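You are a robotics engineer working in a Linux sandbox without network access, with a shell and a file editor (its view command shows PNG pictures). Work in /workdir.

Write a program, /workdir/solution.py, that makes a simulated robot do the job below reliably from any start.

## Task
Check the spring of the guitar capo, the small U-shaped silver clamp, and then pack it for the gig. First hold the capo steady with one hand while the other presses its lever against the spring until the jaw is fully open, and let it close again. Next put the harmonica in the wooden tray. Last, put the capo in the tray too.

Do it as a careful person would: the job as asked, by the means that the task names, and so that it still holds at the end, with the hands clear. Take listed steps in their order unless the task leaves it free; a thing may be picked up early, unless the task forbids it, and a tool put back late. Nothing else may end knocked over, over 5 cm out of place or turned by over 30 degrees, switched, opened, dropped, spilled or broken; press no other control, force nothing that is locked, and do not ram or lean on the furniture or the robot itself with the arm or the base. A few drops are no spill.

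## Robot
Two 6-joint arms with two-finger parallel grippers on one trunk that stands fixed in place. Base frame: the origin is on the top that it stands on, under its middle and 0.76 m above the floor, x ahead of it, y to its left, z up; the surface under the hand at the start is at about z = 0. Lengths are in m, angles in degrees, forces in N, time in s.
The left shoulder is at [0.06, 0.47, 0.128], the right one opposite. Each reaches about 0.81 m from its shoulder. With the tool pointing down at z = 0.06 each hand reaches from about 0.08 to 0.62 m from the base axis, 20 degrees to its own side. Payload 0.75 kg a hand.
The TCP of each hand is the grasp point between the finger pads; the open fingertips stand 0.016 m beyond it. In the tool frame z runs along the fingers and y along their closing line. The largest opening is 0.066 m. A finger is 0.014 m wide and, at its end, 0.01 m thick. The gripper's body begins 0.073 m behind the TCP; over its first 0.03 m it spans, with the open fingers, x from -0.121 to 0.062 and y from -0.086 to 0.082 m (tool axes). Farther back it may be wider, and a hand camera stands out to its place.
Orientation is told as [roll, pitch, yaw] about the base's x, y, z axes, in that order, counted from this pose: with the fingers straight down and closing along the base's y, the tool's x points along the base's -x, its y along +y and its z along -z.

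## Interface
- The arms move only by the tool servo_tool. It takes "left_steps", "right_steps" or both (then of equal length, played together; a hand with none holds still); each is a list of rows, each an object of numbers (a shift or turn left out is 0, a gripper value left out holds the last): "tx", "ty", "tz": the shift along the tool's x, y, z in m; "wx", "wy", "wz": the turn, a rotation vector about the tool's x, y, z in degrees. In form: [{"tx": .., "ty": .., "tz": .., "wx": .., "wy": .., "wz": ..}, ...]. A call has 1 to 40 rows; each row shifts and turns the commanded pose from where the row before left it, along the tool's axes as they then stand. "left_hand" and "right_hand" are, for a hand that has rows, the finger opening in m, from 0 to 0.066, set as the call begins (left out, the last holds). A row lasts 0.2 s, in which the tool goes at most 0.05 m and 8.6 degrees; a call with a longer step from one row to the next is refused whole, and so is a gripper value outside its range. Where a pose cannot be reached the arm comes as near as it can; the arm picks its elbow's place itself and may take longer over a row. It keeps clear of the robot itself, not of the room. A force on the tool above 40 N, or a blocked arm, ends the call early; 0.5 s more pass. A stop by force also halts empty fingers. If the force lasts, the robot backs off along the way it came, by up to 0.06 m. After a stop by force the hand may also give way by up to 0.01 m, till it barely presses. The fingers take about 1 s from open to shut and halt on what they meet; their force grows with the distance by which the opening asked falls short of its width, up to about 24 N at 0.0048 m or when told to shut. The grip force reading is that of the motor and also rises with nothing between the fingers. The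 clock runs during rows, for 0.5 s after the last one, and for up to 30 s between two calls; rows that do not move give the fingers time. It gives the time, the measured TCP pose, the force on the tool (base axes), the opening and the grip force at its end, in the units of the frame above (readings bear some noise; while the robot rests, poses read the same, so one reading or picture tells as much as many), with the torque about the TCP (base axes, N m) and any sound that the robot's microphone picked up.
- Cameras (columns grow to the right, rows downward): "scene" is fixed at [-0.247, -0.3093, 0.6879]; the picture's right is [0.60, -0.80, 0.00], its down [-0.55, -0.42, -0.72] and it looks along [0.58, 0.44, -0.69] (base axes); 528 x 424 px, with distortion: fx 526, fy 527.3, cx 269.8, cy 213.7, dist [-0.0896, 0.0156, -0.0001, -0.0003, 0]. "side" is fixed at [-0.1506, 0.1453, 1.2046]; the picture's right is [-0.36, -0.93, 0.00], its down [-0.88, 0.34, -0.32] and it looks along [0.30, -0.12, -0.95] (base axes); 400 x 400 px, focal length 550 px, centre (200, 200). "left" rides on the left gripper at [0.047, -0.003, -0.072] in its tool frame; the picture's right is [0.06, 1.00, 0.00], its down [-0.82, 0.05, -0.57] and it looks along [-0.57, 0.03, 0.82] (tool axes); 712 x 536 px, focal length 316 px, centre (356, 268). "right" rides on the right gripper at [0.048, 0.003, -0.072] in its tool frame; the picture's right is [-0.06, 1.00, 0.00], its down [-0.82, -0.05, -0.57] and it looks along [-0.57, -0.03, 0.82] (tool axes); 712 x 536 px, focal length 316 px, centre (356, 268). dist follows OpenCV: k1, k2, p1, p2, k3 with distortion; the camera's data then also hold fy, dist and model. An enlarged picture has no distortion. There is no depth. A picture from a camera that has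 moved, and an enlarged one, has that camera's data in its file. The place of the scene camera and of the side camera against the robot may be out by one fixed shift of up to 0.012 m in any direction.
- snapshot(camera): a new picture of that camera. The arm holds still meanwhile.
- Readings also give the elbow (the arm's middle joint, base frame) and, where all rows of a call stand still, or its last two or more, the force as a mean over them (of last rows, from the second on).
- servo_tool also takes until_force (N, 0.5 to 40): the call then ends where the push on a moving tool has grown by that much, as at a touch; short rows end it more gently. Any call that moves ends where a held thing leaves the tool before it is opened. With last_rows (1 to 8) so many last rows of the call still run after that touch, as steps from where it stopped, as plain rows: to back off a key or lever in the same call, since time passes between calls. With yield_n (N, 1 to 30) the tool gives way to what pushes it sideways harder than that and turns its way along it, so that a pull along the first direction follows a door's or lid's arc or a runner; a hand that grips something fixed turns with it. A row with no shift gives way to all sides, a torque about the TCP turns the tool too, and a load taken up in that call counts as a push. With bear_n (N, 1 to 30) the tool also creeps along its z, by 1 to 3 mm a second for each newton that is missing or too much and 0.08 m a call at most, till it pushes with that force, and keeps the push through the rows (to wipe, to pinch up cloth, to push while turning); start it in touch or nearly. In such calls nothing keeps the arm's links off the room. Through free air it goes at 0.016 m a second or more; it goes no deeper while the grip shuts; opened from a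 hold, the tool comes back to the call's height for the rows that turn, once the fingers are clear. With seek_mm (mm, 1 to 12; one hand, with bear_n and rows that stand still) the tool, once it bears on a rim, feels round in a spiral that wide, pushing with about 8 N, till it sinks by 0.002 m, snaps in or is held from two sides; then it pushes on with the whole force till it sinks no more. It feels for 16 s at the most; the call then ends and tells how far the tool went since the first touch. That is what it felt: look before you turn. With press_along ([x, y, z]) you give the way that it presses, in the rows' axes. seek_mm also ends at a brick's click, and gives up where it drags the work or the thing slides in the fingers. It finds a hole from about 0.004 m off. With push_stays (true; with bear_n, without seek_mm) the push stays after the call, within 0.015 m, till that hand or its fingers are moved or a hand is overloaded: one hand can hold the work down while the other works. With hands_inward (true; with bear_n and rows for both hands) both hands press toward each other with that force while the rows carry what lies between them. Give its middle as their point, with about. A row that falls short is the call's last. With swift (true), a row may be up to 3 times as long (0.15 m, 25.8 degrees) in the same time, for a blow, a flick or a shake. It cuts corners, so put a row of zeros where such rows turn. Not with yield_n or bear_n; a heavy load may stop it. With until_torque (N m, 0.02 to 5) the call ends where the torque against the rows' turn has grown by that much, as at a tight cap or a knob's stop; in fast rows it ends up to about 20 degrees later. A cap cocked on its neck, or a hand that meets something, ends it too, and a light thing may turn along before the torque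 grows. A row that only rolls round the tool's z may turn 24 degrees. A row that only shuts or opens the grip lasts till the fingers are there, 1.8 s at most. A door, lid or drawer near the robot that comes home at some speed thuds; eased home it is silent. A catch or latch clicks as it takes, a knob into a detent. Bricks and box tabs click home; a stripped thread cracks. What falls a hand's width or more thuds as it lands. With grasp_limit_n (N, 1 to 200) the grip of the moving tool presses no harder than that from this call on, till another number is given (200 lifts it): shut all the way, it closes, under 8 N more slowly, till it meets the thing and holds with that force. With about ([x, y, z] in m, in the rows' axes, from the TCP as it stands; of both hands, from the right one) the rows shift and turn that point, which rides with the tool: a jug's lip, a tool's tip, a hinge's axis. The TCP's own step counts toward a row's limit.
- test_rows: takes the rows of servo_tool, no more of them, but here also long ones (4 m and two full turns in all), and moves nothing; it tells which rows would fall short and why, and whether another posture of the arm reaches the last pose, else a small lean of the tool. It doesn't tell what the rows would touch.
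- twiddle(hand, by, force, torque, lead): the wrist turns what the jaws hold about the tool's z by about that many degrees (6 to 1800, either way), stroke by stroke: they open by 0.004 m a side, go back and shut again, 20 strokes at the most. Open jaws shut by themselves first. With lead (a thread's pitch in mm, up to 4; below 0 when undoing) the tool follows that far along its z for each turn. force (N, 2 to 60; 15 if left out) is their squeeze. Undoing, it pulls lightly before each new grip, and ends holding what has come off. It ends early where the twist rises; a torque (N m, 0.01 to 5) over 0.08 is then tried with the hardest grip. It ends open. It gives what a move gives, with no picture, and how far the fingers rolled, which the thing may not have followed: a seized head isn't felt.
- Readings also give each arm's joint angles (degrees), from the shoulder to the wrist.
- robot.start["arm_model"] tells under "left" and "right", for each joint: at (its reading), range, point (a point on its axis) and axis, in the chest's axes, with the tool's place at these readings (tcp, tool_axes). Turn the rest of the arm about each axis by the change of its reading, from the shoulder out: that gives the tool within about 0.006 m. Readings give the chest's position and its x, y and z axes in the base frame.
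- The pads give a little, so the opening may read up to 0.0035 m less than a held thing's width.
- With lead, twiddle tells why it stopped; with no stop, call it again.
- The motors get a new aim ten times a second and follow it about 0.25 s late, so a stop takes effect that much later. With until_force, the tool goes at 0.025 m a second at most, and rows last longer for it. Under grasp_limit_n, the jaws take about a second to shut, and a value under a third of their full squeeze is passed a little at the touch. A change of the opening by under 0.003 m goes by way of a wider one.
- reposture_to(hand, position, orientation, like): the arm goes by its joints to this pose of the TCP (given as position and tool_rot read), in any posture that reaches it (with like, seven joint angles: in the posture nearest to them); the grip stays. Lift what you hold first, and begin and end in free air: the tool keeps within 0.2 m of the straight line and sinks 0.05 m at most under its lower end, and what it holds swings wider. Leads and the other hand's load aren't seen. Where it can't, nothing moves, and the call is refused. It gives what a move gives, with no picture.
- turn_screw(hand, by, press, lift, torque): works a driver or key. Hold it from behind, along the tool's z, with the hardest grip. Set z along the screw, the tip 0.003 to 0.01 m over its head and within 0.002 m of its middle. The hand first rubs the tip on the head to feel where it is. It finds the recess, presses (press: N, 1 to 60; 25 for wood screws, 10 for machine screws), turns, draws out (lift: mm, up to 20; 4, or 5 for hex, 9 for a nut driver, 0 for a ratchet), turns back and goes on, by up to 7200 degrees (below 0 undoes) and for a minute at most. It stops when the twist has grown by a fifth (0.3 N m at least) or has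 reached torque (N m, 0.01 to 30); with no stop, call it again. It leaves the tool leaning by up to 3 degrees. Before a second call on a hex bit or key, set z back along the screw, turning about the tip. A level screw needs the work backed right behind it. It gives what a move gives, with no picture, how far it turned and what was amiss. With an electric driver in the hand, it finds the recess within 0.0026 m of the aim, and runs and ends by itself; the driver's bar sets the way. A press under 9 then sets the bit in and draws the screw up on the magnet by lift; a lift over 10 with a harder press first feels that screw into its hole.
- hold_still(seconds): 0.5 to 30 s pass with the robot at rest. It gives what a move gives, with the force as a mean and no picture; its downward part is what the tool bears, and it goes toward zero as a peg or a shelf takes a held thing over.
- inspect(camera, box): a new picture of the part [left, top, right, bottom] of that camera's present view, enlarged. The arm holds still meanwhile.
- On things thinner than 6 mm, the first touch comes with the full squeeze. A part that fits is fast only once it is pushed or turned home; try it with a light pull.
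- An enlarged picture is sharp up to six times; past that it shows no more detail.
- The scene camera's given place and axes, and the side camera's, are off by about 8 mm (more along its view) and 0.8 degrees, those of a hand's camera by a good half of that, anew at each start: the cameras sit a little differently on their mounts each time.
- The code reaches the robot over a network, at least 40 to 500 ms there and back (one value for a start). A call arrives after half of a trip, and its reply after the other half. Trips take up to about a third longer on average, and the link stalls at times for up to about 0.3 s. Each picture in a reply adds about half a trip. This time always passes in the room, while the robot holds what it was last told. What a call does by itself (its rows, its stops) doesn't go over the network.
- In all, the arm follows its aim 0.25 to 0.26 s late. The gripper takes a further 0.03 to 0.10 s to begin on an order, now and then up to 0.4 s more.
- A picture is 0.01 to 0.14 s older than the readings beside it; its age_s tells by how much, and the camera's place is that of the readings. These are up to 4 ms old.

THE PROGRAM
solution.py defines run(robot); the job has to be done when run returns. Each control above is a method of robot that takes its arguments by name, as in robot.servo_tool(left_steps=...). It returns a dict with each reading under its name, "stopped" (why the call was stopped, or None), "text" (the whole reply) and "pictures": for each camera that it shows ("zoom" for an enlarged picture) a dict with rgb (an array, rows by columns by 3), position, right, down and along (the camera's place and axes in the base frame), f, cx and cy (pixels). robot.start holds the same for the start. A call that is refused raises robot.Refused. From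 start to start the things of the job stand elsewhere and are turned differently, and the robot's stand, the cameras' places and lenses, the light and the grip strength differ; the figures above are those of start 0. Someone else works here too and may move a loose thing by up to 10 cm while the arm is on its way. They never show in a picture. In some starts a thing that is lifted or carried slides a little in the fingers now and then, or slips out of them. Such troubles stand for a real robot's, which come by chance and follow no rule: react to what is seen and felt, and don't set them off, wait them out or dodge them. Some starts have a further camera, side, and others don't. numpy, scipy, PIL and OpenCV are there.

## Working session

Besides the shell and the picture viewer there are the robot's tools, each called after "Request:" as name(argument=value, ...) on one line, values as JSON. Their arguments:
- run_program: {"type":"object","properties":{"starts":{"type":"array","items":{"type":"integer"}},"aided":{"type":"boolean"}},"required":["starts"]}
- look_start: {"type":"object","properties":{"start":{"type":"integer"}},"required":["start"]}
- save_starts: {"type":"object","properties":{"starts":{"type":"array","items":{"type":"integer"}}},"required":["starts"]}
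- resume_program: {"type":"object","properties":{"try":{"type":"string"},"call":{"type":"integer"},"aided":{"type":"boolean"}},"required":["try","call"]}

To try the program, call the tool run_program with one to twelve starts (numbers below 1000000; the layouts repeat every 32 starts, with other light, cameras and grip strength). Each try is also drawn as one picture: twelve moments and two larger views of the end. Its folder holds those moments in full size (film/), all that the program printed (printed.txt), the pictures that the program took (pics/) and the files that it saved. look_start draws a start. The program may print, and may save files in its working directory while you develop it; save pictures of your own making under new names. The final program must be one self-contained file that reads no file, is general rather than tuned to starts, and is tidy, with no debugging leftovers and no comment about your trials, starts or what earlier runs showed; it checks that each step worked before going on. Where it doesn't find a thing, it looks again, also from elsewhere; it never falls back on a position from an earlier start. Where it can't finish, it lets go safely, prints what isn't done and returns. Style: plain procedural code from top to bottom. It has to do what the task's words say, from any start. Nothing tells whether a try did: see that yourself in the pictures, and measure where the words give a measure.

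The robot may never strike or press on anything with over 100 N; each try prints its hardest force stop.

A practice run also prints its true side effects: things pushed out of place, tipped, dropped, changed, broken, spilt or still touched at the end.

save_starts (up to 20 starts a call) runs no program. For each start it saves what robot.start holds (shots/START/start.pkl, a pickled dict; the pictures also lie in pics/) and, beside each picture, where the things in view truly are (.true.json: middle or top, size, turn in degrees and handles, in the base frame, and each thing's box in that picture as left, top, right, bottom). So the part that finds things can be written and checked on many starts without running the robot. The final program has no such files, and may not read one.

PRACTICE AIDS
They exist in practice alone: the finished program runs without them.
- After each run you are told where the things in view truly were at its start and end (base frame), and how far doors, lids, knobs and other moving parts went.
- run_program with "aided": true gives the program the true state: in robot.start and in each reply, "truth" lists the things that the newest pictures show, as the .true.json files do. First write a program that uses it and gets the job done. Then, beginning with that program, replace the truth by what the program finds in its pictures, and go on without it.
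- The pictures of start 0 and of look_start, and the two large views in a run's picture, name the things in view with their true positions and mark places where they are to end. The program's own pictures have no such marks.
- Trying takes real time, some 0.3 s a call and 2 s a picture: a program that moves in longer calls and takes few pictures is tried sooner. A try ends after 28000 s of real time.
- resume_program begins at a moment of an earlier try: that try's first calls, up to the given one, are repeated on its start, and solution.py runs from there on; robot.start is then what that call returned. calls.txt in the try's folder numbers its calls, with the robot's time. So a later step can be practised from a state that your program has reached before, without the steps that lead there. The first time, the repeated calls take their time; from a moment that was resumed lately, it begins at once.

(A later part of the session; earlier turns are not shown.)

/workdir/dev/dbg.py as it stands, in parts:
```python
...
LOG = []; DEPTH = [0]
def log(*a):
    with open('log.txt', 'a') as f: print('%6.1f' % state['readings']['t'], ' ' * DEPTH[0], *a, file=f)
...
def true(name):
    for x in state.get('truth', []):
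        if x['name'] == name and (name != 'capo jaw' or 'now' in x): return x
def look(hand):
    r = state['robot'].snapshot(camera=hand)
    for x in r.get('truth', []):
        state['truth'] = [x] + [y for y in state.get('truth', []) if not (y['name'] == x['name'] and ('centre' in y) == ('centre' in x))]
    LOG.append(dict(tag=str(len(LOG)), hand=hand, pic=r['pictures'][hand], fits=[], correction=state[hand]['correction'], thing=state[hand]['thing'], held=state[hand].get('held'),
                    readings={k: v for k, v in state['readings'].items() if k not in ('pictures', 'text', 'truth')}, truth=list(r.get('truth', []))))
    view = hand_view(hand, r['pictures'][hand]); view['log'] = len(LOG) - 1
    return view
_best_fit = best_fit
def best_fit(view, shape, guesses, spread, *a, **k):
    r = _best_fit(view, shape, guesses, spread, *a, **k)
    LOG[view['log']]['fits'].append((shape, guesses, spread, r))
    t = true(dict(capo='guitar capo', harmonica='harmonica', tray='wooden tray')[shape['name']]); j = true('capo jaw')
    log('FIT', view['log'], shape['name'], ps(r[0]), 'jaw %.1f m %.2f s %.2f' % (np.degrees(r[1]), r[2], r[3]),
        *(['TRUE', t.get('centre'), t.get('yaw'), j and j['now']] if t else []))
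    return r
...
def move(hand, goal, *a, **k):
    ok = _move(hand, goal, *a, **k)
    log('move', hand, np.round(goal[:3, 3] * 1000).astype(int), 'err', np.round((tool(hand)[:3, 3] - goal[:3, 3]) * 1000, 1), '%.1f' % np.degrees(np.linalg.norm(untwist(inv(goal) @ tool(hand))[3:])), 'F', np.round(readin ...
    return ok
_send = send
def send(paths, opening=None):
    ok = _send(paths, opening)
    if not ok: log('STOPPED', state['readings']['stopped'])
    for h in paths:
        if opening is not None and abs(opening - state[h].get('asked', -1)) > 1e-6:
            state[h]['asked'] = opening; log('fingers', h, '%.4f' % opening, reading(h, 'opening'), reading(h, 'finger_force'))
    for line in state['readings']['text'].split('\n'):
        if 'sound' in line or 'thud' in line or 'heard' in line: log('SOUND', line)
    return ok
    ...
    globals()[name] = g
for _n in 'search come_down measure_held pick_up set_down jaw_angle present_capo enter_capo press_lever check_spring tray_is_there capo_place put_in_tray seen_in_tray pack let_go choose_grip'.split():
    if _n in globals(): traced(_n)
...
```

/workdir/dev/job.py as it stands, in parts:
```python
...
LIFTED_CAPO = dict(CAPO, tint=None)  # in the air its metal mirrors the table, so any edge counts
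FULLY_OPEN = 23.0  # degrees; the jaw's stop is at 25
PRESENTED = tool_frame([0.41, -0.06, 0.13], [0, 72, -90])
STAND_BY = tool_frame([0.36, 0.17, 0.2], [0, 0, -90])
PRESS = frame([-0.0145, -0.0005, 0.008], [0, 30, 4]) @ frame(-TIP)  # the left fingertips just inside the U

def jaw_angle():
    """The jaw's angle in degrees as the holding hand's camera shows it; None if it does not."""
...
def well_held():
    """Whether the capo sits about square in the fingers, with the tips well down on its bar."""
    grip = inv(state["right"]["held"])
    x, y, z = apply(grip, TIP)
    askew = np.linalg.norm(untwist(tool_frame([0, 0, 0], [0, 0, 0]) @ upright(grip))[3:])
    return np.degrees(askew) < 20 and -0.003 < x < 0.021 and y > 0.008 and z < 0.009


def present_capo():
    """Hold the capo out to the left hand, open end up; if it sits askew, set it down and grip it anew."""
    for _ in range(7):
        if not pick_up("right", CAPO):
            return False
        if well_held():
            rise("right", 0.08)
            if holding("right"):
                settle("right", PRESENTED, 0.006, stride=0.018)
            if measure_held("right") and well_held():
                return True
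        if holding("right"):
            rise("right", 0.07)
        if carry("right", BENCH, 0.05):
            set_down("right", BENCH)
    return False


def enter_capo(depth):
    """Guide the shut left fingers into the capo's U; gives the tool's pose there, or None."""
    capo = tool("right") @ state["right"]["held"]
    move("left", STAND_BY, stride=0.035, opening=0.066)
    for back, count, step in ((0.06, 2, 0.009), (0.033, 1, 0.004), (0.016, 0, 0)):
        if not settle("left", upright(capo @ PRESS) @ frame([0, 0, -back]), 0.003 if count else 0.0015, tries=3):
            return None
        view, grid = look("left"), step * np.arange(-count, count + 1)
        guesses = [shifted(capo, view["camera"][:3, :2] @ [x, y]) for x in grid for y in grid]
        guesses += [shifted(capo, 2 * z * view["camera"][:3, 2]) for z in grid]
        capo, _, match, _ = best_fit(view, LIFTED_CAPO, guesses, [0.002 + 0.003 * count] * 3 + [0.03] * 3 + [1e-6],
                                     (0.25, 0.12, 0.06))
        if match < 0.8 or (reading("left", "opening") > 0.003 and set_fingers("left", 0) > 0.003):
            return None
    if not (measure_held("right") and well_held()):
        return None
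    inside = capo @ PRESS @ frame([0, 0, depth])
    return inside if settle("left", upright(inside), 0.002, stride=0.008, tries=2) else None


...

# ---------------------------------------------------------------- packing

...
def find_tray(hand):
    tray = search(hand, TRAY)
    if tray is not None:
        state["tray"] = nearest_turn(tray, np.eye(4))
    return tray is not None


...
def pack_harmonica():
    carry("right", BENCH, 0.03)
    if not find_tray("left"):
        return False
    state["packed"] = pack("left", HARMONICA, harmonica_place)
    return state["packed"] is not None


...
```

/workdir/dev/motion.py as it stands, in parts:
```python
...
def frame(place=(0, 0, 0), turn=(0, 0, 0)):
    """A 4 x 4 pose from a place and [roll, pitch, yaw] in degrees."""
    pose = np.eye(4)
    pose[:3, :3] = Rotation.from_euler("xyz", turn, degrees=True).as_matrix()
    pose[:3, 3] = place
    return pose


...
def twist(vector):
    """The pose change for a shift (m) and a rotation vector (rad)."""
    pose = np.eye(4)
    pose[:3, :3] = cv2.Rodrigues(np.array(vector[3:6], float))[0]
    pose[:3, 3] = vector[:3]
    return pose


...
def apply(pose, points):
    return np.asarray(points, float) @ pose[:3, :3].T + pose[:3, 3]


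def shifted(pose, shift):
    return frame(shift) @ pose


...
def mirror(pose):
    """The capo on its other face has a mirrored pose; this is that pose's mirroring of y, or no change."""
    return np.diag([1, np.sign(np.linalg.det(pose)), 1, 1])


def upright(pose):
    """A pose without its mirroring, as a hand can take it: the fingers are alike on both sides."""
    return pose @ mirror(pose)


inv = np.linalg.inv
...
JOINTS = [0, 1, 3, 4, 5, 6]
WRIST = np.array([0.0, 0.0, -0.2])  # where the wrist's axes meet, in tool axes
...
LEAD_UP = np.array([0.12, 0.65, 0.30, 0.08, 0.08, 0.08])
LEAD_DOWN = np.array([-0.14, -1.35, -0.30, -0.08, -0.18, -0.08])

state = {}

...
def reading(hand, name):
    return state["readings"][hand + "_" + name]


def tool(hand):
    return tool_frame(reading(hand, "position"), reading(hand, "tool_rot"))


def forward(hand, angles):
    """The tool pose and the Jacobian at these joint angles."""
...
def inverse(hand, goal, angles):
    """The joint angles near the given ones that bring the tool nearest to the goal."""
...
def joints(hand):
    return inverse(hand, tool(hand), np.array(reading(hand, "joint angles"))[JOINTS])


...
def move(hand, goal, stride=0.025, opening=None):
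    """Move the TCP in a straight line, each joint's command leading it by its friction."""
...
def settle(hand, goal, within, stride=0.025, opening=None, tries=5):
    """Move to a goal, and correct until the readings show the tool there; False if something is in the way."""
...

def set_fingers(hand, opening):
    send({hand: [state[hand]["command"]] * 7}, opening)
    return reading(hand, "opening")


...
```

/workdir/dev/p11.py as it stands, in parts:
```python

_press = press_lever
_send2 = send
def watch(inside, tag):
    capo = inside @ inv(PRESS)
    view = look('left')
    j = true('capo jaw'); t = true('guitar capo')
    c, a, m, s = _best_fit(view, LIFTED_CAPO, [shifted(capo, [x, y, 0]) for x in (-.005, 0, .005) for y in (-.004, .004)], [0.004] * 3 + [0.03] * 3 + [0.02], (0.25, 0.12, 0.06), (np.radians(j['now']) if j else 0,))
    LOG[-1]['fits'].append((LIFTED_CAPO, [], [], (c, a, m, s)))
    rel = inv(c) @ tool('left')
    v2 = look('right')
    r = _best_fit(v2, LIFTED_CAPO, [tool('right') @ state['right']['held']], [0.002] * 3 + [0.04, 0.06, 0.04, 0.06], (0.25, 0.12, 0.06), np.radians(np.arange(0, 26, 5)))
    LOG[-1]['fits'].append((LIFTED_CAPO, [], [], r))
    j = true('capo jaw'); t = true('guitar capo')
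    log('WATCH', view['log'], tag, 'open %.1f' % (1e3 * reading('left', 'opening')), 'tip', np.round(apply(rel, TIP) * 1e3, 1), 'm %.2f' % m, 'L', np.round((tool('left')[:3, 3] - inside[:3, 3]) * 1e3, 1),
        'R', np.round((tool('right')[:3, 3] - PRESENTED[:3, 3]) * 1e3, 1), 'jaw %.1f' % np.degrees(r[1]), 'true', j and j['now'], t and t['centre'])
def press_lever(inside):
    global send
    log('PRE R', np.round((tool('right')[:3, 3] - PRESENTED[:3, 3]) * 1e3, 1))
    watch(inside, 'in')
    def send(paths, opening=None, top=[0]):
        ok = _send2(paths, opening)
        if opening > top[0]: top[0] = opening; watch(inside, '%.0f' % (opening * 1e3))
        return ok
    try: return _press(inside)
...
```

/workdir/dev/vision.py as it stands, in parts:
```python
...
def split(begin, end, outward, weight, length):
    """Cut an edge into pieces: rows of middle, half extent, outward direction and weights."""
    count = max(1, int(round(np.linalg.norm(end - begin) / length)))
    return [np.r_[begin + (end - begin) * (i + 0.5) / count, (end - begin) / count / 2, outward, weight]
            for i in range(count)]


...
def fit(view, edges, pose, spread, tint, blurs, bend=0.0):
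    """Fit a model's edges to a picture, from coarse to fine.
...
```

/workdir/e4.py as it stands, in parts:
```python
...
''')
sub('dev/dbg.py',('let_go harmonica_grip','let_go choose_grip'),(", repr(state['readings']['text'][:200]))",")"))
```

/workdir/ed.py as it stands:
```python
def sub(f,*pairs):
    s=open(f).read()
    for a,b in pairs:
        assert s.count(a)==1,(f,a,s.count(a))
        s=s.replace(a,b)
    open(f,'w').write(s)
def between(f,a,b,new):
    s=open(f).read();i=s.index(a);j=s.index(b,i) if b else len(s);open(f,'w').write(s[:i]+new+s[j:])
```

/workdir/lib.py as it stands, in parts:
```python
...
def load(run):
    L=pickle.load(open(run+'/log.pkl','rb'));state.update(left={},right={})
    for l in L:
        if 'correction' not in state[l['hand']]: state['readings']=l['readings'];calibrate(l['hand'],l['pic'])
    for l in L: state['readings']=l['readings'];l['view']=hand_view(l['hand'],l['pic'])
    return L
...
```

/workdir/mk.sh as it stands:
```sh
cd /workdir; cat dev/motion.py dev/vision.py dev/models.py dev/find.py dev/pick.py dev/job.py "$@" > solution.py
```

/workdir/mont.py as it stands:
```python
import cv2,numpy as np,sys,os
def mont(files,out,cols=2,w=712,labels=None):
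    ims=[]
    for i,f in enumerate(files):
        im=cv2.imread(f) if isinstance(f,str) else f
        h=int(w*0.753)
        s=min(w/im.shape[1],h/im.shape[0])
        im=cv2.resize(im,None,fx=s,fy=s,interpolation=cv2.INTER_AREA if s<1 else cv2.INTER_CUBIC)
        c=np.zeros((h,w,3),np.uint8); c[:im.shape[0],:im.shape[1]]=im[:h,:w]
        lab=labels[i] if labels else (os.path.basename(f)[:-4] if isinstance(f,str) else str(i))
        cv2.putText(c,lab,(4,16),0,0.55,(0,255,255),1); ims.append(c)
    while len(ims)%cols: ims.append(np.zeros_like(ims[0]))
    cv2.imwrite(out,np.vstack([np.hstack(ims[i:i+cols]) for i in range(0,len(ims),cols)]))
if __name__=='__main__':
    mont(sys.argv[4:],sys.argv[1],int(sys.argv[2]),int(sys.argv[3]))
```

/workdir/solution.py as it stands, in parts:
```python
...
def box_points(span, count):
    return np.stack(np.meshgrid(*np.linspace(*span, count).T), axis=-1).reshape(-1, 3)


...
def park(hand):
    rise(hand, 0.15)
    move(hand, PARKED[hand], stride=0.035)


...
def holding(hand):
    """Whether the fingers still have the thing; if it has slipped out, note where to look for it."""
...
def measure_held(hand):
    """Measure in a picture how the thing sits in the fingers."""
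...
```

```bash
cd /workdir && for s in 10 2 8 14; do echo == $s; grep -h "WATCH\|PRE R\|STOPPED" runs/027_start$s/log.txt | sed 's/  */ /g' | cut -c1-150; done; grep -B8 -A3 STOPPED runs/027_start8/log.txt | cut -c1-170
```

```text
== 10
 103.8 PRE R [ 5. -6.9 -10.5]
 103.8 WATCH 11 in open 0.0 tip [-22.7 -0.6 3.3] m 0.97 L [3.3 1.7 3.5] R [ 5. -6.9 -10.5] jaw 1.4 true -0.0 [0.393, -0.051, 0.117]
 108.7 WATCH 13 8 open 5.2 tip [-22.8 -1.5 2.9] m 0.98 L [2.3 0.4 1.5] R [ 5.1 -7.8 -12.4] jaw 4.4 true 3.5 [0.392, -0.052, 0.115]
 113.9 WATCH 15 14 open 10.7 tip [-22.4 -5. 3.4] m 0.92 L [ 0.2 -0.9 0.3] R [ 5.7 -9. -13.3] jaw 11.7 true 9.8 [0.393, -0.053, 0.114]
 119.4 WATCH 17 20 open 15.8 tip [-14.3 -5.4 6.5] m 0.85 L [-1.8 -1.7 -1.4] R [ 5.8 -9.3 -14.8] jaw 19.2 true 16.0 [0.393, -0.054, 0.113]
 124.7 WATCH 19 23 open 19.0 tip [-13.2 -6.8 7.7] m 0.85 L [-3.5 -1.8 -2.7] R [ 5.3 -9.3 -16. ] jaw 22.0 true 19.4 [0.393, -0.054, 0.112]
 130.2 WATCH 21 27 open 22.3 tip [-12.3 -7.6 8.7] m 0.84 L [-5.3 -1.8 -4.1] R [ 4.8 -9.2 -17.3] jaw 25.1 true 23.5 [0.392, -0.053, 0.111]
 135.6 WATCH 23 30 open 24.7 tip [-12.7 -8.3 8.4] m 0.86 L [-6.4 -1.3 -4.8] R [ 4.3 -8.7 -17.8] jaw 26.8 true 25.0 [0.392, -0.053, 0.11]
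 145.8 WATCH 25 33 open 25.3 tip [-11.9 -8.8 9.5] m 0.86 L [-7.4 -1.4 -5.5] R [ 3.9 -8.3 -18.3] jaw 26.7 true 25.0 [0.391, -0.053, 0.11]
== 2
 111.7 PRE R [-1.6 -1.4 10. ]
 111.7 WATCH 13 in open 0.2 tip [-14.7 -0.7 5.5] m 0.95 L [1.2 1. 0.5] R [-1.6 -1.4 10. ] jaw 0.3 true -0.0 [0.4, -0.051, 0.153]
 116.1 WATCH 15 8 open 3.9 tip [-14.4 -2.9 6. ] m 0.95 L [-0.1 -0.4 0.8] R [-0.8 -2. 10.6] jaw 5.4 true 4.1 [0.401, -0.052, 0.154]
 120.5 WATCH 17 14 open 8.4 tip [-14.4 -4.9 6.1] m 0.96 L [-1.3 -1.4 0.8] R [ 0.1 -3.2 10.8] jaw 10.8 true 11.2 [0.402, -0.053, 0.153]
 125.0 WATCH 19 20 open 13.9 tip [-14.3 -7.2 6.4] m 0.95 L [-3.2 -2.8 0.2] R [ 0.9 -4.3 9.9] jaw 19.8 true 18.2 [0.403, -0.055, 0.152]
 129.5 WATCH 21 23 open 17.0 tip [-13.2 -8.7 7. ] m 0.96 L [-4.7 -2.9 -1.1] R [ 0.6 -4.6 9.2] jaw 22.9 true 22.1 [0.402, -0.055, 0.152]
 134.3 WATCH 23 27 open 19.4 tip [-13.1 -9.4 6.2] m 0.95 L [-5.7 -2.7 -1.5] R [ 0.4 -4.7 8.5] jaw 25.5 true 25.0 [0.402, -0.055, 0.151]
 139.2 WATCH 25 30 open 20.2 tip [-12.8 -9.5 7.2] m 0.96 L [-6.4 -2.7 -1.9] R [-0.1 -4.4 8.3] jaw 25.0 true 25.0 [0.402, -0.054, 0.151]
== 8
 6.3 STOPPED stopped in row 20 (left hand): the force on the tool passed its limit at 40 N (the readings are from after the stop) (hand on the other a
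 98.7 PRE R [ 0.2 -1.6 10.1]
 98.7 WATCH 12 in open 0.0 tip [-15.5 0.9 6.3] m 0.94 L [1.6 1. 0.5] R [ 0.2 -1.6 10.1] jaw 1.2 true -0.0 [0.396, -0.049, 0.147]
 103.3 WATCH 14 8 open 4.1 tip [-15.3 -1.2 7.7] m 0.95 L [ 0.9 -2.3 0.8] R [ 2. -3.1 10.7] jaw 8.5 true 6.0 [0.398, -0.051, 0.147]
 108.4 WATCH 16 14 open 10.2 tip [-14.8 -3.8 8.3] m 0.94 L [-0.8 -3.4 0.5] R [ 3. -4.2 10.6] jaw 15.0 true 13.1 [0.399, -0.052, 0.147]
 113.2 WATCH 18 20 open 15.6 tip [-14.7 -6.4 7.7] m 0.93 L [-3.2 -3.9 -0.9] R [ 3. -4.8 9.8] jaw 22.1 true 20.1 [0.399, -0.052, 0.146]
 117.8 WATCH 20 23 open 18.8 tip [-14.1 -7.3 8. ] m 0.94 L [-4.3 -4. -1.6] R [ 2.8 -4.8 9.5] jaw 25.2 true 24.0 [0.399, -0.052, 0.146]
 122.5 WATCH 22 27 open 20.9 tip [-13.9 -7.5 8.2] m 0.94 L [-4.8 -3.8 -1.8] R [ 2.3 -4.5 9.2] jaw 26.0 true 25.0 [0.398, -0.052, 0.146]
 127.3 WATCH 24 30 open 21.6 tip [-14. -7.4 8. ] m 0.94 L [-5.6 -3.6 -2.3] R [ 1.4 -4.4 9.1] jaw 25.8 true 25.0 [0.397, -0.052, 0.146]
== 14
 110.7 PRE R [-1.2 -0.5 7.5]
 110.7 WATCH 12 in open 0.0 tip [-14.5 1.6 8.2] m 0.95 L [2.4 0.9 0.4] R [-1.2 -0.5 7.5] jaw 0.1 true -0.0 [0.392, -0.047, 0.137]
 116.1 WATCH 14 8 open 4.7 tip [-13.9 -0.7 9. ] m 0.95 L [ 0.3 -1. -0. ] R [-0.5 -1.5 7.2] jaw 4.8 true 4.2 [0.393, -0.048, 0.136]
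 121.4 WATCH 16 14 open 9.6 tip [-13.8 -3.5 9.2] m 0.95 L [-1.5 -2.4 -0. ] R [ 0.1 -2.6 7.1] jaw 13.7 true 12.9 [0.393, -0.049, 0.136]
 126.9 WATCH 18 20 open 15.1 tip [-13.4 -5.8 8.8] m 0.95 L [-2.8 -3.1 -0.3] R [ 0.9 -3.5 7.2] jaw 20.7 true 20.1 [0.394, -0.05, 0.136]
 132.3 WATCH 20 23 open 17.8 tip [-13.6 -7.5 9.2] m 0.95 L [-4.3 -3.1 -0.5] R [ 0.8 -3.7 6.9] jaw 23.7 true 24.1 [0.394, -0.05, 0.136]
 137.6 WATCH 22 27 open 19.8 tip [-12.9 -7.8 9.3] m 0.94 L [-5.1 -3. -1.1] R [ 0.2 -3.3 6.7] jaw 24.7 true 25.0 [0.394, -0.05, 0.136]
 143.3 WATCH 24 30 open 20.7 tip [-12.8 -7.5 8.9] m 0.94 L [-6.1 -2.5 -1.5] R [-0.9 -2.8 6.1] jaw 24.9 true 25.0 [0.392, -0.049, 0.135]
   0.0  > search left tray
   6.3   STOPPED stopped in row 20 (left hand): the force on the tool passed its limit at 40 N (the readings are from after the stop) (hand on the other arm); the command
   6.3   fingers left 0.0660 0.0662 0.1
   6.3   move left [200  80 250] err [45.9 35.8  6.3] 22.5 F [  6 -10  11] open 0.0662
   6.3   FIT 0 tray (160.8 19.9 3.6 | 2.0 -0.7 179.7) jaw 0.0 m 0.84 s 0.78 TRUE [0.17, 0.03, 0.023] 0.0 -0.0
```

```bash
cd /workdir; cat > t35.py <<'EOF'
import sys
exec(open('lib.py').read())
for run in sys.argv[1:]:
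    L=pickle.load(open('runs/'+run+'/log.pkl','rb'));print(run);last=None;n=0
    for i,l in enumerate(L):
        r=l['readings']
        if abs(r['right_tool_rot'][1]-72)<6 and r['t']!=last and n<6:
            last=r['t'];n+=1;t=[x for x in l['truth'] if x['name']=='guitar capo']
            print(' ',i,l['hand'][0],r['t'],'R',np.round((np.array(r['right_position'])-PRESENTED[:3,3])*1e3,1),np.round(r['right_ft_force']),np.array(r['right_joint angles'])[JOINTS],t and t[0]['centre'])
EOF
python t35.py 027_start10 027_start2 024_start10; grep -B3 -A22 "> enter_capo" runs/027_start10/log.txt | grep -v "FIT 10 " | cut -c1-150 | sed 's/  */ /g'; grep -h "move right \[410 -60" runs/027*/log.txt runs/020*/log.txt| cut -c1-120; head -c 600 runs/027_start8/calls.txt
```

```text
027_start10
  6 r 68.6 R [ 1.4 -1.5 -2.6] [ 3. -0.  4.] [ 31.9  24.6 103.6  94.4  54.1  55.3] [0.389, -0.045, 0.126]
  7 l 80.4 R [ 0.4 -1.6 -6.1] [-1. -1.  3.] [ 32.   24.8 103.9  94.5  54.   55.3] [0.388, -0.045, 0.122]
  8 l 90.2 R [ 0.2 -1.2 -7.2] [-2. -1.  2.] [ 32.   24.9 103.9  94.5  53.9  55.3] [0.388, -0.045, 0.121]
  9 l 97.5 R [ 0.  -1.3 -8.1] [-1. -1.  2.] [ 32.   25.  103.9  94.5  53.9  55.3] [0.388, -0.045, 0.12]
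  11 l 103.8 R [  5.   -6.9 -10.5] [ 1. -8. -1.] [ 31.2  25.1 104.   94.   53.8  55. ] [0.393, -0.051, 0.117]
  13 l 108.7 R [  5.1  -7.8 -12.4] [-2. -9. -1.] [ 31.1  25.2 104.1  93.8  53.7  54.7] [0.392, -0.052, 0.116]
027_start2
  8 r 81.2 R [-0.8 -0.3  5.6] [14.  8. -7.] [ 32.1  23.7 104.3  95.8  54.3  54.6] [0.401, -0.05, 0.149]
  9 l 92.3 R [-1.8 -0.7  7. ] [ 7.  4. -5.] [ 32.2  23.3 104.5  95.8  54.2  54.6] [0.4, -0.051, 0.15]
  10 l 102.2 R [-2.2 -0.7  8.7] [ 6.  3. -5.] [ 32.2  23.1 104.6  95.9  54.1  54.7] [0.4, -0.051, 0.152]
  11 l 107.7 R [-2.3 -0.7  9.7] [ 5.  2. -5.] [ 32.2  23.  104.6  95.9  54.1  54.7] [0.4, -0.051, 0.153]
  13 l 111.7 R [-1.6 -1.4 10. ] [ 3.  1. -3.] [ 32.1  22.9 104.7  95.8  54.1  54.6] [0.4, -0.051, 0.153]
  15 l 116.1 R [-0.8 -2.  10.6] [ 4. -0. -4.] [ 32.   22.8 104.7  95.9  54.1  54.6] [0.401, -0.052, 0.154]
024_start10
  9 r 118.8 R [ 0.2 -1.4 -3.5] [-2. -2.  4.] [ 32.   24.4 104.   94.6  53.7  55.7] [0.388, -0.044, 0.126]
  15 r 195.4 R [1.4 1.6 5.2] [14.  6. -6.] [ 32.1  24.3 103.3  95.4  54.5  54.7] [0.417, -0.037, 0.135]
  16 r 199.1 R [0.2 0.6 0.7] [14.  6. -6.] [ 32.3  24.1 104.   95.3  53.6  55.2] [0.416, -0.038, 0.13]
  17 l 212.9 R [-1.4  0.5  2.2] [ 6.  3. -5.] [ 32.4  23.8 104.3  95.3  53.5  55.2] [0.415, -0.038, 0.132]
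  18 l 222.9 R [-1.7  0.3  3.4] [ 4.  2. -4.] [ 32.4  23.6 104.4  95.3  53.5  55.2] [0.415, -0.038, 0.133]
  19 l 227.2 R [-1.8  0.4  3.7] [ 3.  2. -3.] [ 32.4  23.5 104.4  95.3  53.4  55.2] [0.415, -0.038, 0.133]
 68.6 FIT 6 capo (397.3 -39.1 132.8 | 4.4 84.9 -85.5) jaw -0.0 m 0.91 s 0.52 TRUE [0.389, -0.045, 0.126] -86.0 -0.0
 68.6 < measure_held True held (11.0 14.2 17.6 | -179.8 -1.2 -179.4)
 68.6 < present_capo True
 68.6 > enter_capo 0
 74.2 move left [360 170 200] err [ 1.3 -2.2 -2. ] 0.9 F [-10 8 -4] open 0.0661
 80.4 move left [394 31 166] err [0.6 0.4 0.6] 0.4 F [14 -8 -4] open 0.0661
 80.4 FIT 7 capo (382.8 -41.3 114.5 | -3.4 70.4 -91.7) jaw -0.0 m 0.98 s 1.00 TRUE [0.388, -0.045, 0.122] -87.0 -0.0
 88.1 fingers left 0.0000 0.0 21.8
 90.2 move left [380 4 143] err [-0.5 -1.4 2.3] 0.4 F [0 0 4] open 0.0
 90.2 FIT 8 capo (381.2 -41.6 113.0 | -4.9 70.4 -91.9) jaw 0.0 m 0.99 s 0.92 TRUE [0.388, -0.045, 0.121] -87.0 -0.0
 94.0 move left [379 -13 139] err [-0.1 1.6 -3.5] 0.5 F [-9 10 3] open 0.0
 95.8 move left [379 -13 139] err [ 0.4 -0.2 -2.4] 0.4 F [ 1 0 -8] open 0.0
 97.5 move left [379 -13 139] err [ 0.9 -0.5 1.4] 0.3 F [10 -9 -6] open 0.0
 97.5 FIT 9 capo (381.0 -42.1 112.8 | -4.9 70.4 -91.5) jaw -0.0 m 0.98 s 0.78 TRUE [0.388, -0.045, 0.12] -87.0 -0.0
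 97.5 > measure_held right
 97.5 < measure_held True held (11.2 14.6 16.7 | -179.6 -2.2 -179.3)
 101.9 move left [380 -29 136] err [3.1 2.7 4.8] 0.7 F [-8 17 5] open 0.0
 103.8 move left [380 -29 136] err [3.3 1.7 3.5] 0.6 F [-8 16 7] open 0.0
 103.8 < enter_capo (379.7 -29.3 135.7 | 168.4 79.3 83.1)
 103.8 PRE R [ 5. -6.9 -10.5]
 103.8 WATCH 11 in open 0.0 tip [-22.7 -0.6 3.3] m 0.97 L [3.3 1.7 3.5] R [ 5. -6.9 -10.5] jaw 1.4 true -0.0 [0.393, -0.051, 0.117]
  68.6   move right [410 -60 130] err [ 1.4 -1.5 -2.6] 0.5 F [3 0 4] open 0.009
  75.4   move right [410 -60 130] err [-0.1  0.5  2. ] 0.3 F [16  8 -7] open 0.0087
  81.2   move right [410 -60 130] err [-0.8 -0.3  5.6] 1.0 F [14  8 -7] open 0.0088
  69.8   move right [410 -60 130] err [ 1.1 -0.3  5.8] 0.9 F [15  9 -6] open 0.0089
  70.8    move right [410 -60 130] err [ 0.  -0.5  2.3] 0.1 F [16  9 -6] open 0.0089
  61.4    move right [410 -60 130] err [ 0.2 -1.8  4.6] 0.9 F [13  7 -7] open 0.0089
 111.1    move right [410 -60 130] err [ 1.2 -6.6  0.1] 18.8 F [-13  -7   1] open 0.0001
1 6.3 s servo_tool
2 6.5 s snapshot
3 9.6 s servo_tool
4 9.7 s snapshot
5 19.0 s snapshot
6 28.6 s servo_tool
7 28.7 s snapshot
8 35.1 s servo_tool
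9 35.3 s snapshot
10 41.8 s servo_tool
11 43.4 s servo_tool
12 44.9 s servo_tool
13 46.4 s servo_tool
14 47.9 s servo_tool
15 48.0 s snapshot
16 54.0 s servo_tool
17 55.5 s servo_tool
18 57.9 s servo_tool
19 60.1 s servo_tool
20 60.2 s snapshot
21 64.1 s servo_tool
22 69.8 s servo_tool
23 69.9 s snapshot
24 74.5 s servo_tool
25 80.5 s servo_tool
26 80.6 s snapshot
27 87.6 s servo_tool
28 89.3 s servo_tool
29 90.8 s servo_tool
30 91.0 s snapshot
31 
```

```bash
cd /workdir
python - <<'EOF'
import pickle,glob,numpy as np
P=[]
for d in sorted(glob.glob('shots/*/start.pkl'),key=lambda x:int(x.split('/')[1])):
    s=pickle.load(open(d,'rb'));P.append(np.r_[int(d.split('/')[1]),s['left_position'],s['left_tool_rot'][2],s['right_position'],s['right_tool_rot'][2]])
P=np.array(P);np.set_printoptions(precision=3,suppress=True,linewidth=200)
print(len(P));print(P.min(0));print(P.max(0));print(P[8]);print(np.sort(P[:,2]-P[:,6])[:8])
EOF
grep STOPPED runs/027_start8/log.txt
```

```text
32
[ 0.     0.272  0.075  0.195 -0.2    0.269 -0.255  0.194 -0.1  ]
[31.     0.398  0.275  0.313  0.1    0.414 -0.005  0.285  0.1  ]
[ 8.     0.344  0.239  0.244  0.     0.281 -0.071  0.237  0.1  ]
[0.252 0.26  0.261 0.264 0.269 0.269 0.273 0.276]
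   6.3   STOPPED stopped in row 20 (left hand): the force on the tool passed its limit at 40 N (the readings are from after the stop) (hand on the other arm); the commanded pose is now the measured one
```

View /workdir/runs/027_start8/film.png

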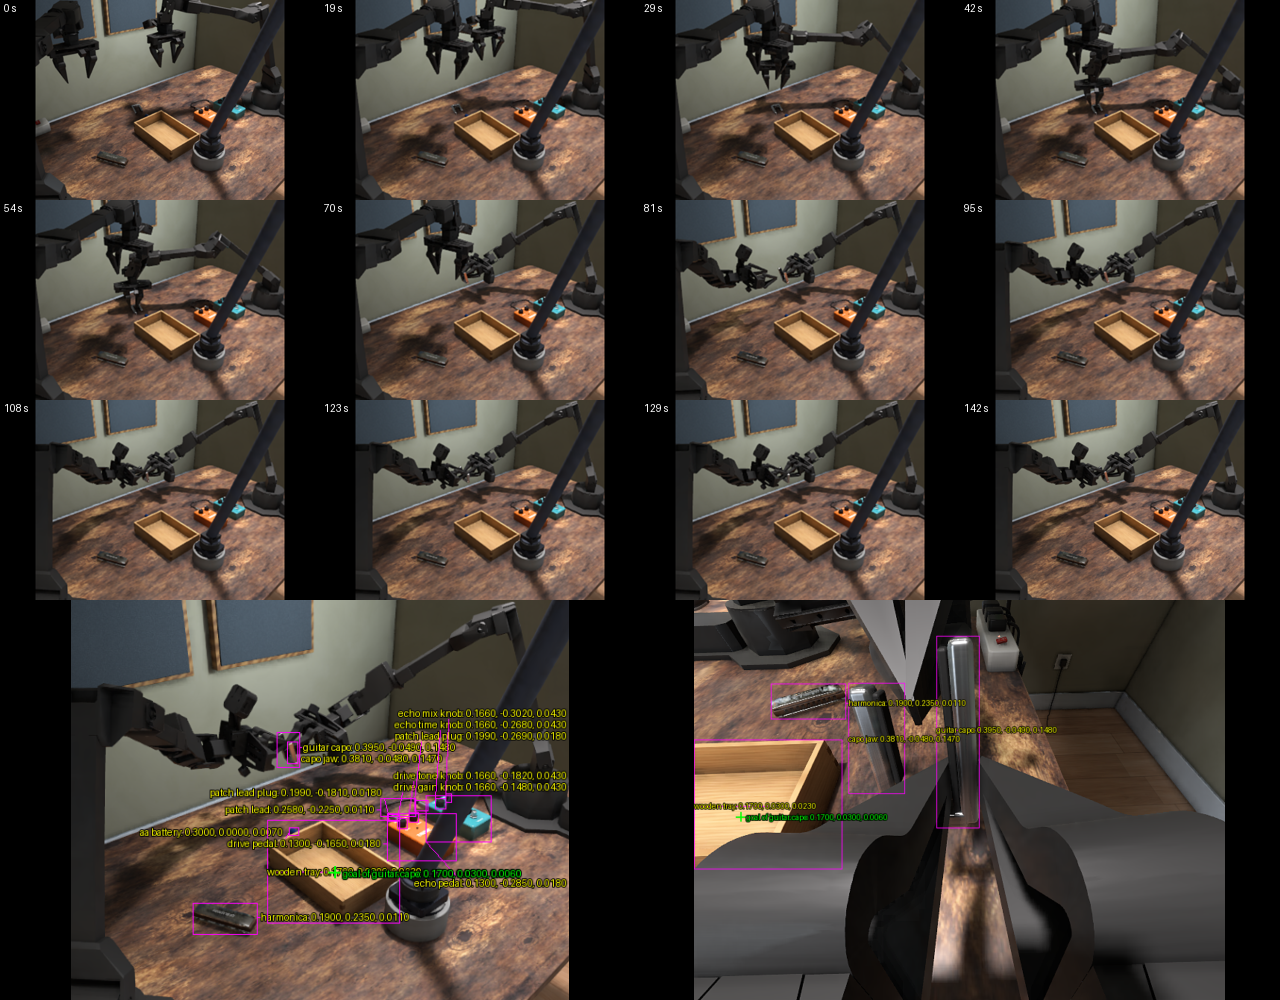

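```bash
cd /workdir && python - <<'EOF'
exec(open('ed.py').read())
sub('dev/motion.py',('''LEAD_DOWN = np.array([-0.14, -1.35, -0.30, -0.08, -0.18, -0.08])
''','''LEAD_DOWN = np.array([-0.14, -1.35, -0.30, -0.08, -0.18, -0.08])
LEAD_STILL = (LEAD_UP + LEAD_DOWN) / 2  # with this lead a resting arm does not creep
'''),('''def set_fingers(''','''def steady(hand):
    send({hand: [joints(hand) + LEAD_STILL] * 3})


def set_fingers('''))
sub('dev/job.py',('PRESS = frame([-0.0145, -0.0005, 0.008]','PRESS = frame([-0.012, -0.0005, 0.007]'),
('''                settle("right", PRESENTED, 0.006, stride=0.018)
''','''                settle("right", PRESENTED, 0.006, stride=0.018)
                steady("right")
'''),
('''        find_tray("left")
        while''','''        park("right")
        find_tray("left")
        while'''))
between('dev/job.py','def enter_capo','# ---------------------------------------------------------------- packing','''def face_capo(aim):
    """Bring the shut left fingers before the capo's U by their own camera; gives the capo's pose, or None."""
    capo = tool("right") @ state["right"]["held"]
    move("left", STAND_BY, stride=0.035, opening=0.066)
    for back, count, step in ((0.06, 2, 0.009), (0.033, 1, 0.004), (0.016, 0, 0)):
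        if not settle("left", upright(capo @ aim) @ frame([0, 0, -back]), 0.003 if count else 0.002, tries=3):
            return None
        view, grid = look("left"), step * np.arange(-count, count + 1)
        guesses = [shifted(capo, view["camera"][:3, :2] @ [x, y]) for x in grid for y in grid]
        guesses += [shifted(capo, 2 * z * view["camera"][:3, 2]) for z in grid]
        capo, _, match, _ = best_fit(view, LIFTED_CAPO, guesses, [0.002 + 0.003 * count] * 3 + [0.03] * 3 + [1e-6],
                                     (0.25, 0.12, 0.06))
        if match < 0.8 or (reading("left", "opening") > 0.003 and set_fingers("left", 0) > 0.003):
            return None
    return capo if measure_held("right") and well_held() else None


def enter_capo(inside):
    """Ease the shut left fingers into the U until they nudge the holding hand; False if they land off their line."""
    holder = tool("right")[:3, 3]
    for _ in range(3):
        if not settle("left", inside @ frame([0, 0, -0.009]), 0.0015, stride=0.008, tries=3):
            return False
        for depth in np.arange(-0.005, 0.008, 0.003):
            moved = move("left", inside @ frame([0, 0, depth]))
            nudge = tool("right")[:3, 3] - holder
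            if not moved or np.linalg.norm(nudge[:2]) > 0.0015:
                break
        miss = (inv(shifted(inside, nudge)) @ tool("left"))[:3, 3]
        if moved and np.linalg.norm(miss[:2]) < 0.0035 and miss[2] > -0.009:
            return True
    return False


def press_lever():
    """Part the left fingers so that one presses the lever to its stop, then ease it back; gives the angle reached."""
    inside = tool("left") @ mirror(state["right"]["held"])

    def part_fingers(opening, back=0.0):
        along = frame([0, -np.clip(opening - 0.01, 0, 0.02) / 2, -back])
        send({"left": [inverse("left", upright(inside @ along), joints("left")) + LEAD_STILL] * 5}, opening)
        return reading("left", "opening")

    width, angle = 0.0, None
    for asked in [0.008, 0.014, *np.arange(0.02, 0.048, 0.0033)]:
        before, width = width, part_fingers(asked)
        if asked > 0.017 and asked - width < 0.001:  # no spring to be felt: the finger is off the lever
            return None
        if asked > 0.021 and width - before < 0.0017:
            angle = jaw_angle()
        if (angle or 0) > FULLY_OPEN or not holding("right"):
            break
    for asked in np.linspace(width, 0, 5):
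        part_fingers(asked, 0.004)
    return angle


def check_spring():
    for shift in (0, 0.002, 0, 0.004, -0.002, 0.002):
        if not holding("right"):
            park("left")
        if not present_capo():
            return False
        aim, opened = shifted(PRESS, [shift, 0, 0]), None
        capo = face_capo(aim)
        if capo is not None and enter_capo(upright(capo @ aim)):
            opened = press_lever()
        if capo is not None and reading("left", "opening") < 0.004:  # a pull along the bar cannot tip the capo
            move("left", shifted(tool("left"), -0.025 * capo[:3, 0]), stride=0.005)
        move("left", tool("left") @ frame([0, 0, -0.05]), stride=0.012)
        closed = jaw_angle()
        move("left", STAND_BY, stride=0.035)
        if opened is not None and opened > FULLY_OPEN and (closed is None or closed < 5):
            return True
    return False


''')
sub('dev/dbg.py',("present_capo enter_capo","present_capo face_capo enter_capo"),
("""'open', reading(hand, 'opening'))
    return ok""","""'open', reading(hand, 'opening'), 'R', np.round((tool('right')[:3, 3] - PRESENTED[:3, 3]) * 1e3, 1) if hand == 'left' and tool('right')[2, 2] > -0.6 else '')
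    return ok
def hull(hand, q):
    pose = forward(hand, q)[0]
    body = np.vstack([box_points(np.array([[-0.121, -0.03, -0.11], [0.0, 0.03, -0.073]]), 5), box_points(np.array([[-0.035, -0.086, -0.11], [0.04, 0.082, -0.073]]), 5), box_points(np.array([[-0.04, -0.04, -0.23], [0.04, 0.04, -0.11]]), 4)])
    arm = state[hand]; P = np.eye(4); pts = []
    for axis, point, turn in zip(arm['axes'], arm['points'], np.radians(q - arm['at'])):
        pts.append(apply(P, point)); link = twist(np.r_[0, 0, 0, axis * turn]); link[:3, 3] = point - link[:3, :3] @ point; P = P @ link
    links = np.vstack([np.linspace(pts[1], pts[2], 10), np.linspace(pts[2], apply(pose, WRIST), 12)])
    tips = apply(pose, box_points(np.array([[-0.01, -0.045, -0.06], [0.01, 0.045, -0.03]]), 3))
    return np.vstack([np.c_[apply(pose, body), np.zeros(len(body))], np.c_[links, np.full(len(links), 0.04)], np.c_[tips, np.zeros(len(tips))]])
def gap(hand, commands):
    other = 'left' if hand == 'right' else 'right'
    b = hull(other, joints(other)); best = 9; low = 9
    for q in commands[::2] + commands[-1:]:
        a = hull(hand, q); best = min(best, (np.linalg.norm(a[:, None, :3] - b[:, :3], axis=2) - a[:, 3:] - b[:, 3]).min()); low = min(low, (a[:-27, 2] - a[:-27, 3]).min())
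    if best < 0.05 or low < 0.03: log('GAP', hand, '%.0f low %.0f' % (best * 1e3, low * 1e3))"""),
("""    ok = _send(paths, opening)
""","""    for h in paths: gap(h, paths[h])
    ok = _send(paths, opening)
"""))
open('dev/p11.py','w').write('''
_press = press_lever
_send2 = send
_face = face_capo
def face_capo(aim):
    state['capo_seen'] = _face(aim); return state['capo_seen']
def watch(tag, inside):
    v2 = look('right')
    r = _best_fit(v2, LIFTED_CAPO, [tool('right') @ state['right']['held']], [0.002] * 3 + [0.04, 0.06, 0.04, 0.06], (0.25, 0.12, 0.06), np.radians(np.arange(0, 26, 5)))
    LOG[-1]['fits'].append((LIFTED_CAPO, [], [], r))
    j = true('capo jaw')
    log('WATCH', v2['log'], tag, 'open %.1f' % (1e3 * reading('left', 'opening')), 'L', np.round((tool('left')[:3, 3] - inside[:3, 3]) * 1e3, 1),
        'R', np.round((tool('right')[:3, 3] - PRESENTED[:3, 3]) * 1e3, 1), 'jaw %.1f' % np.degrees(r[1]), 'true', j and j['now'])
def press_lever():
    global send
    inside = tool('left')
    def send(paths, opening=None):
        ok = _send2(paths, opening)
        if opening in (0, 0.008, 0.02): watch('%.0f' % (opening * 1e3), inside)
        return ok
    try: return _press()
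    finally: send = _send2
''')
EOF
sh mk.sh dev/dbg.py dev/p11.py && python -c "import ast;ast.parse(open('solution.py').read())"
```

```text
(no output)
```

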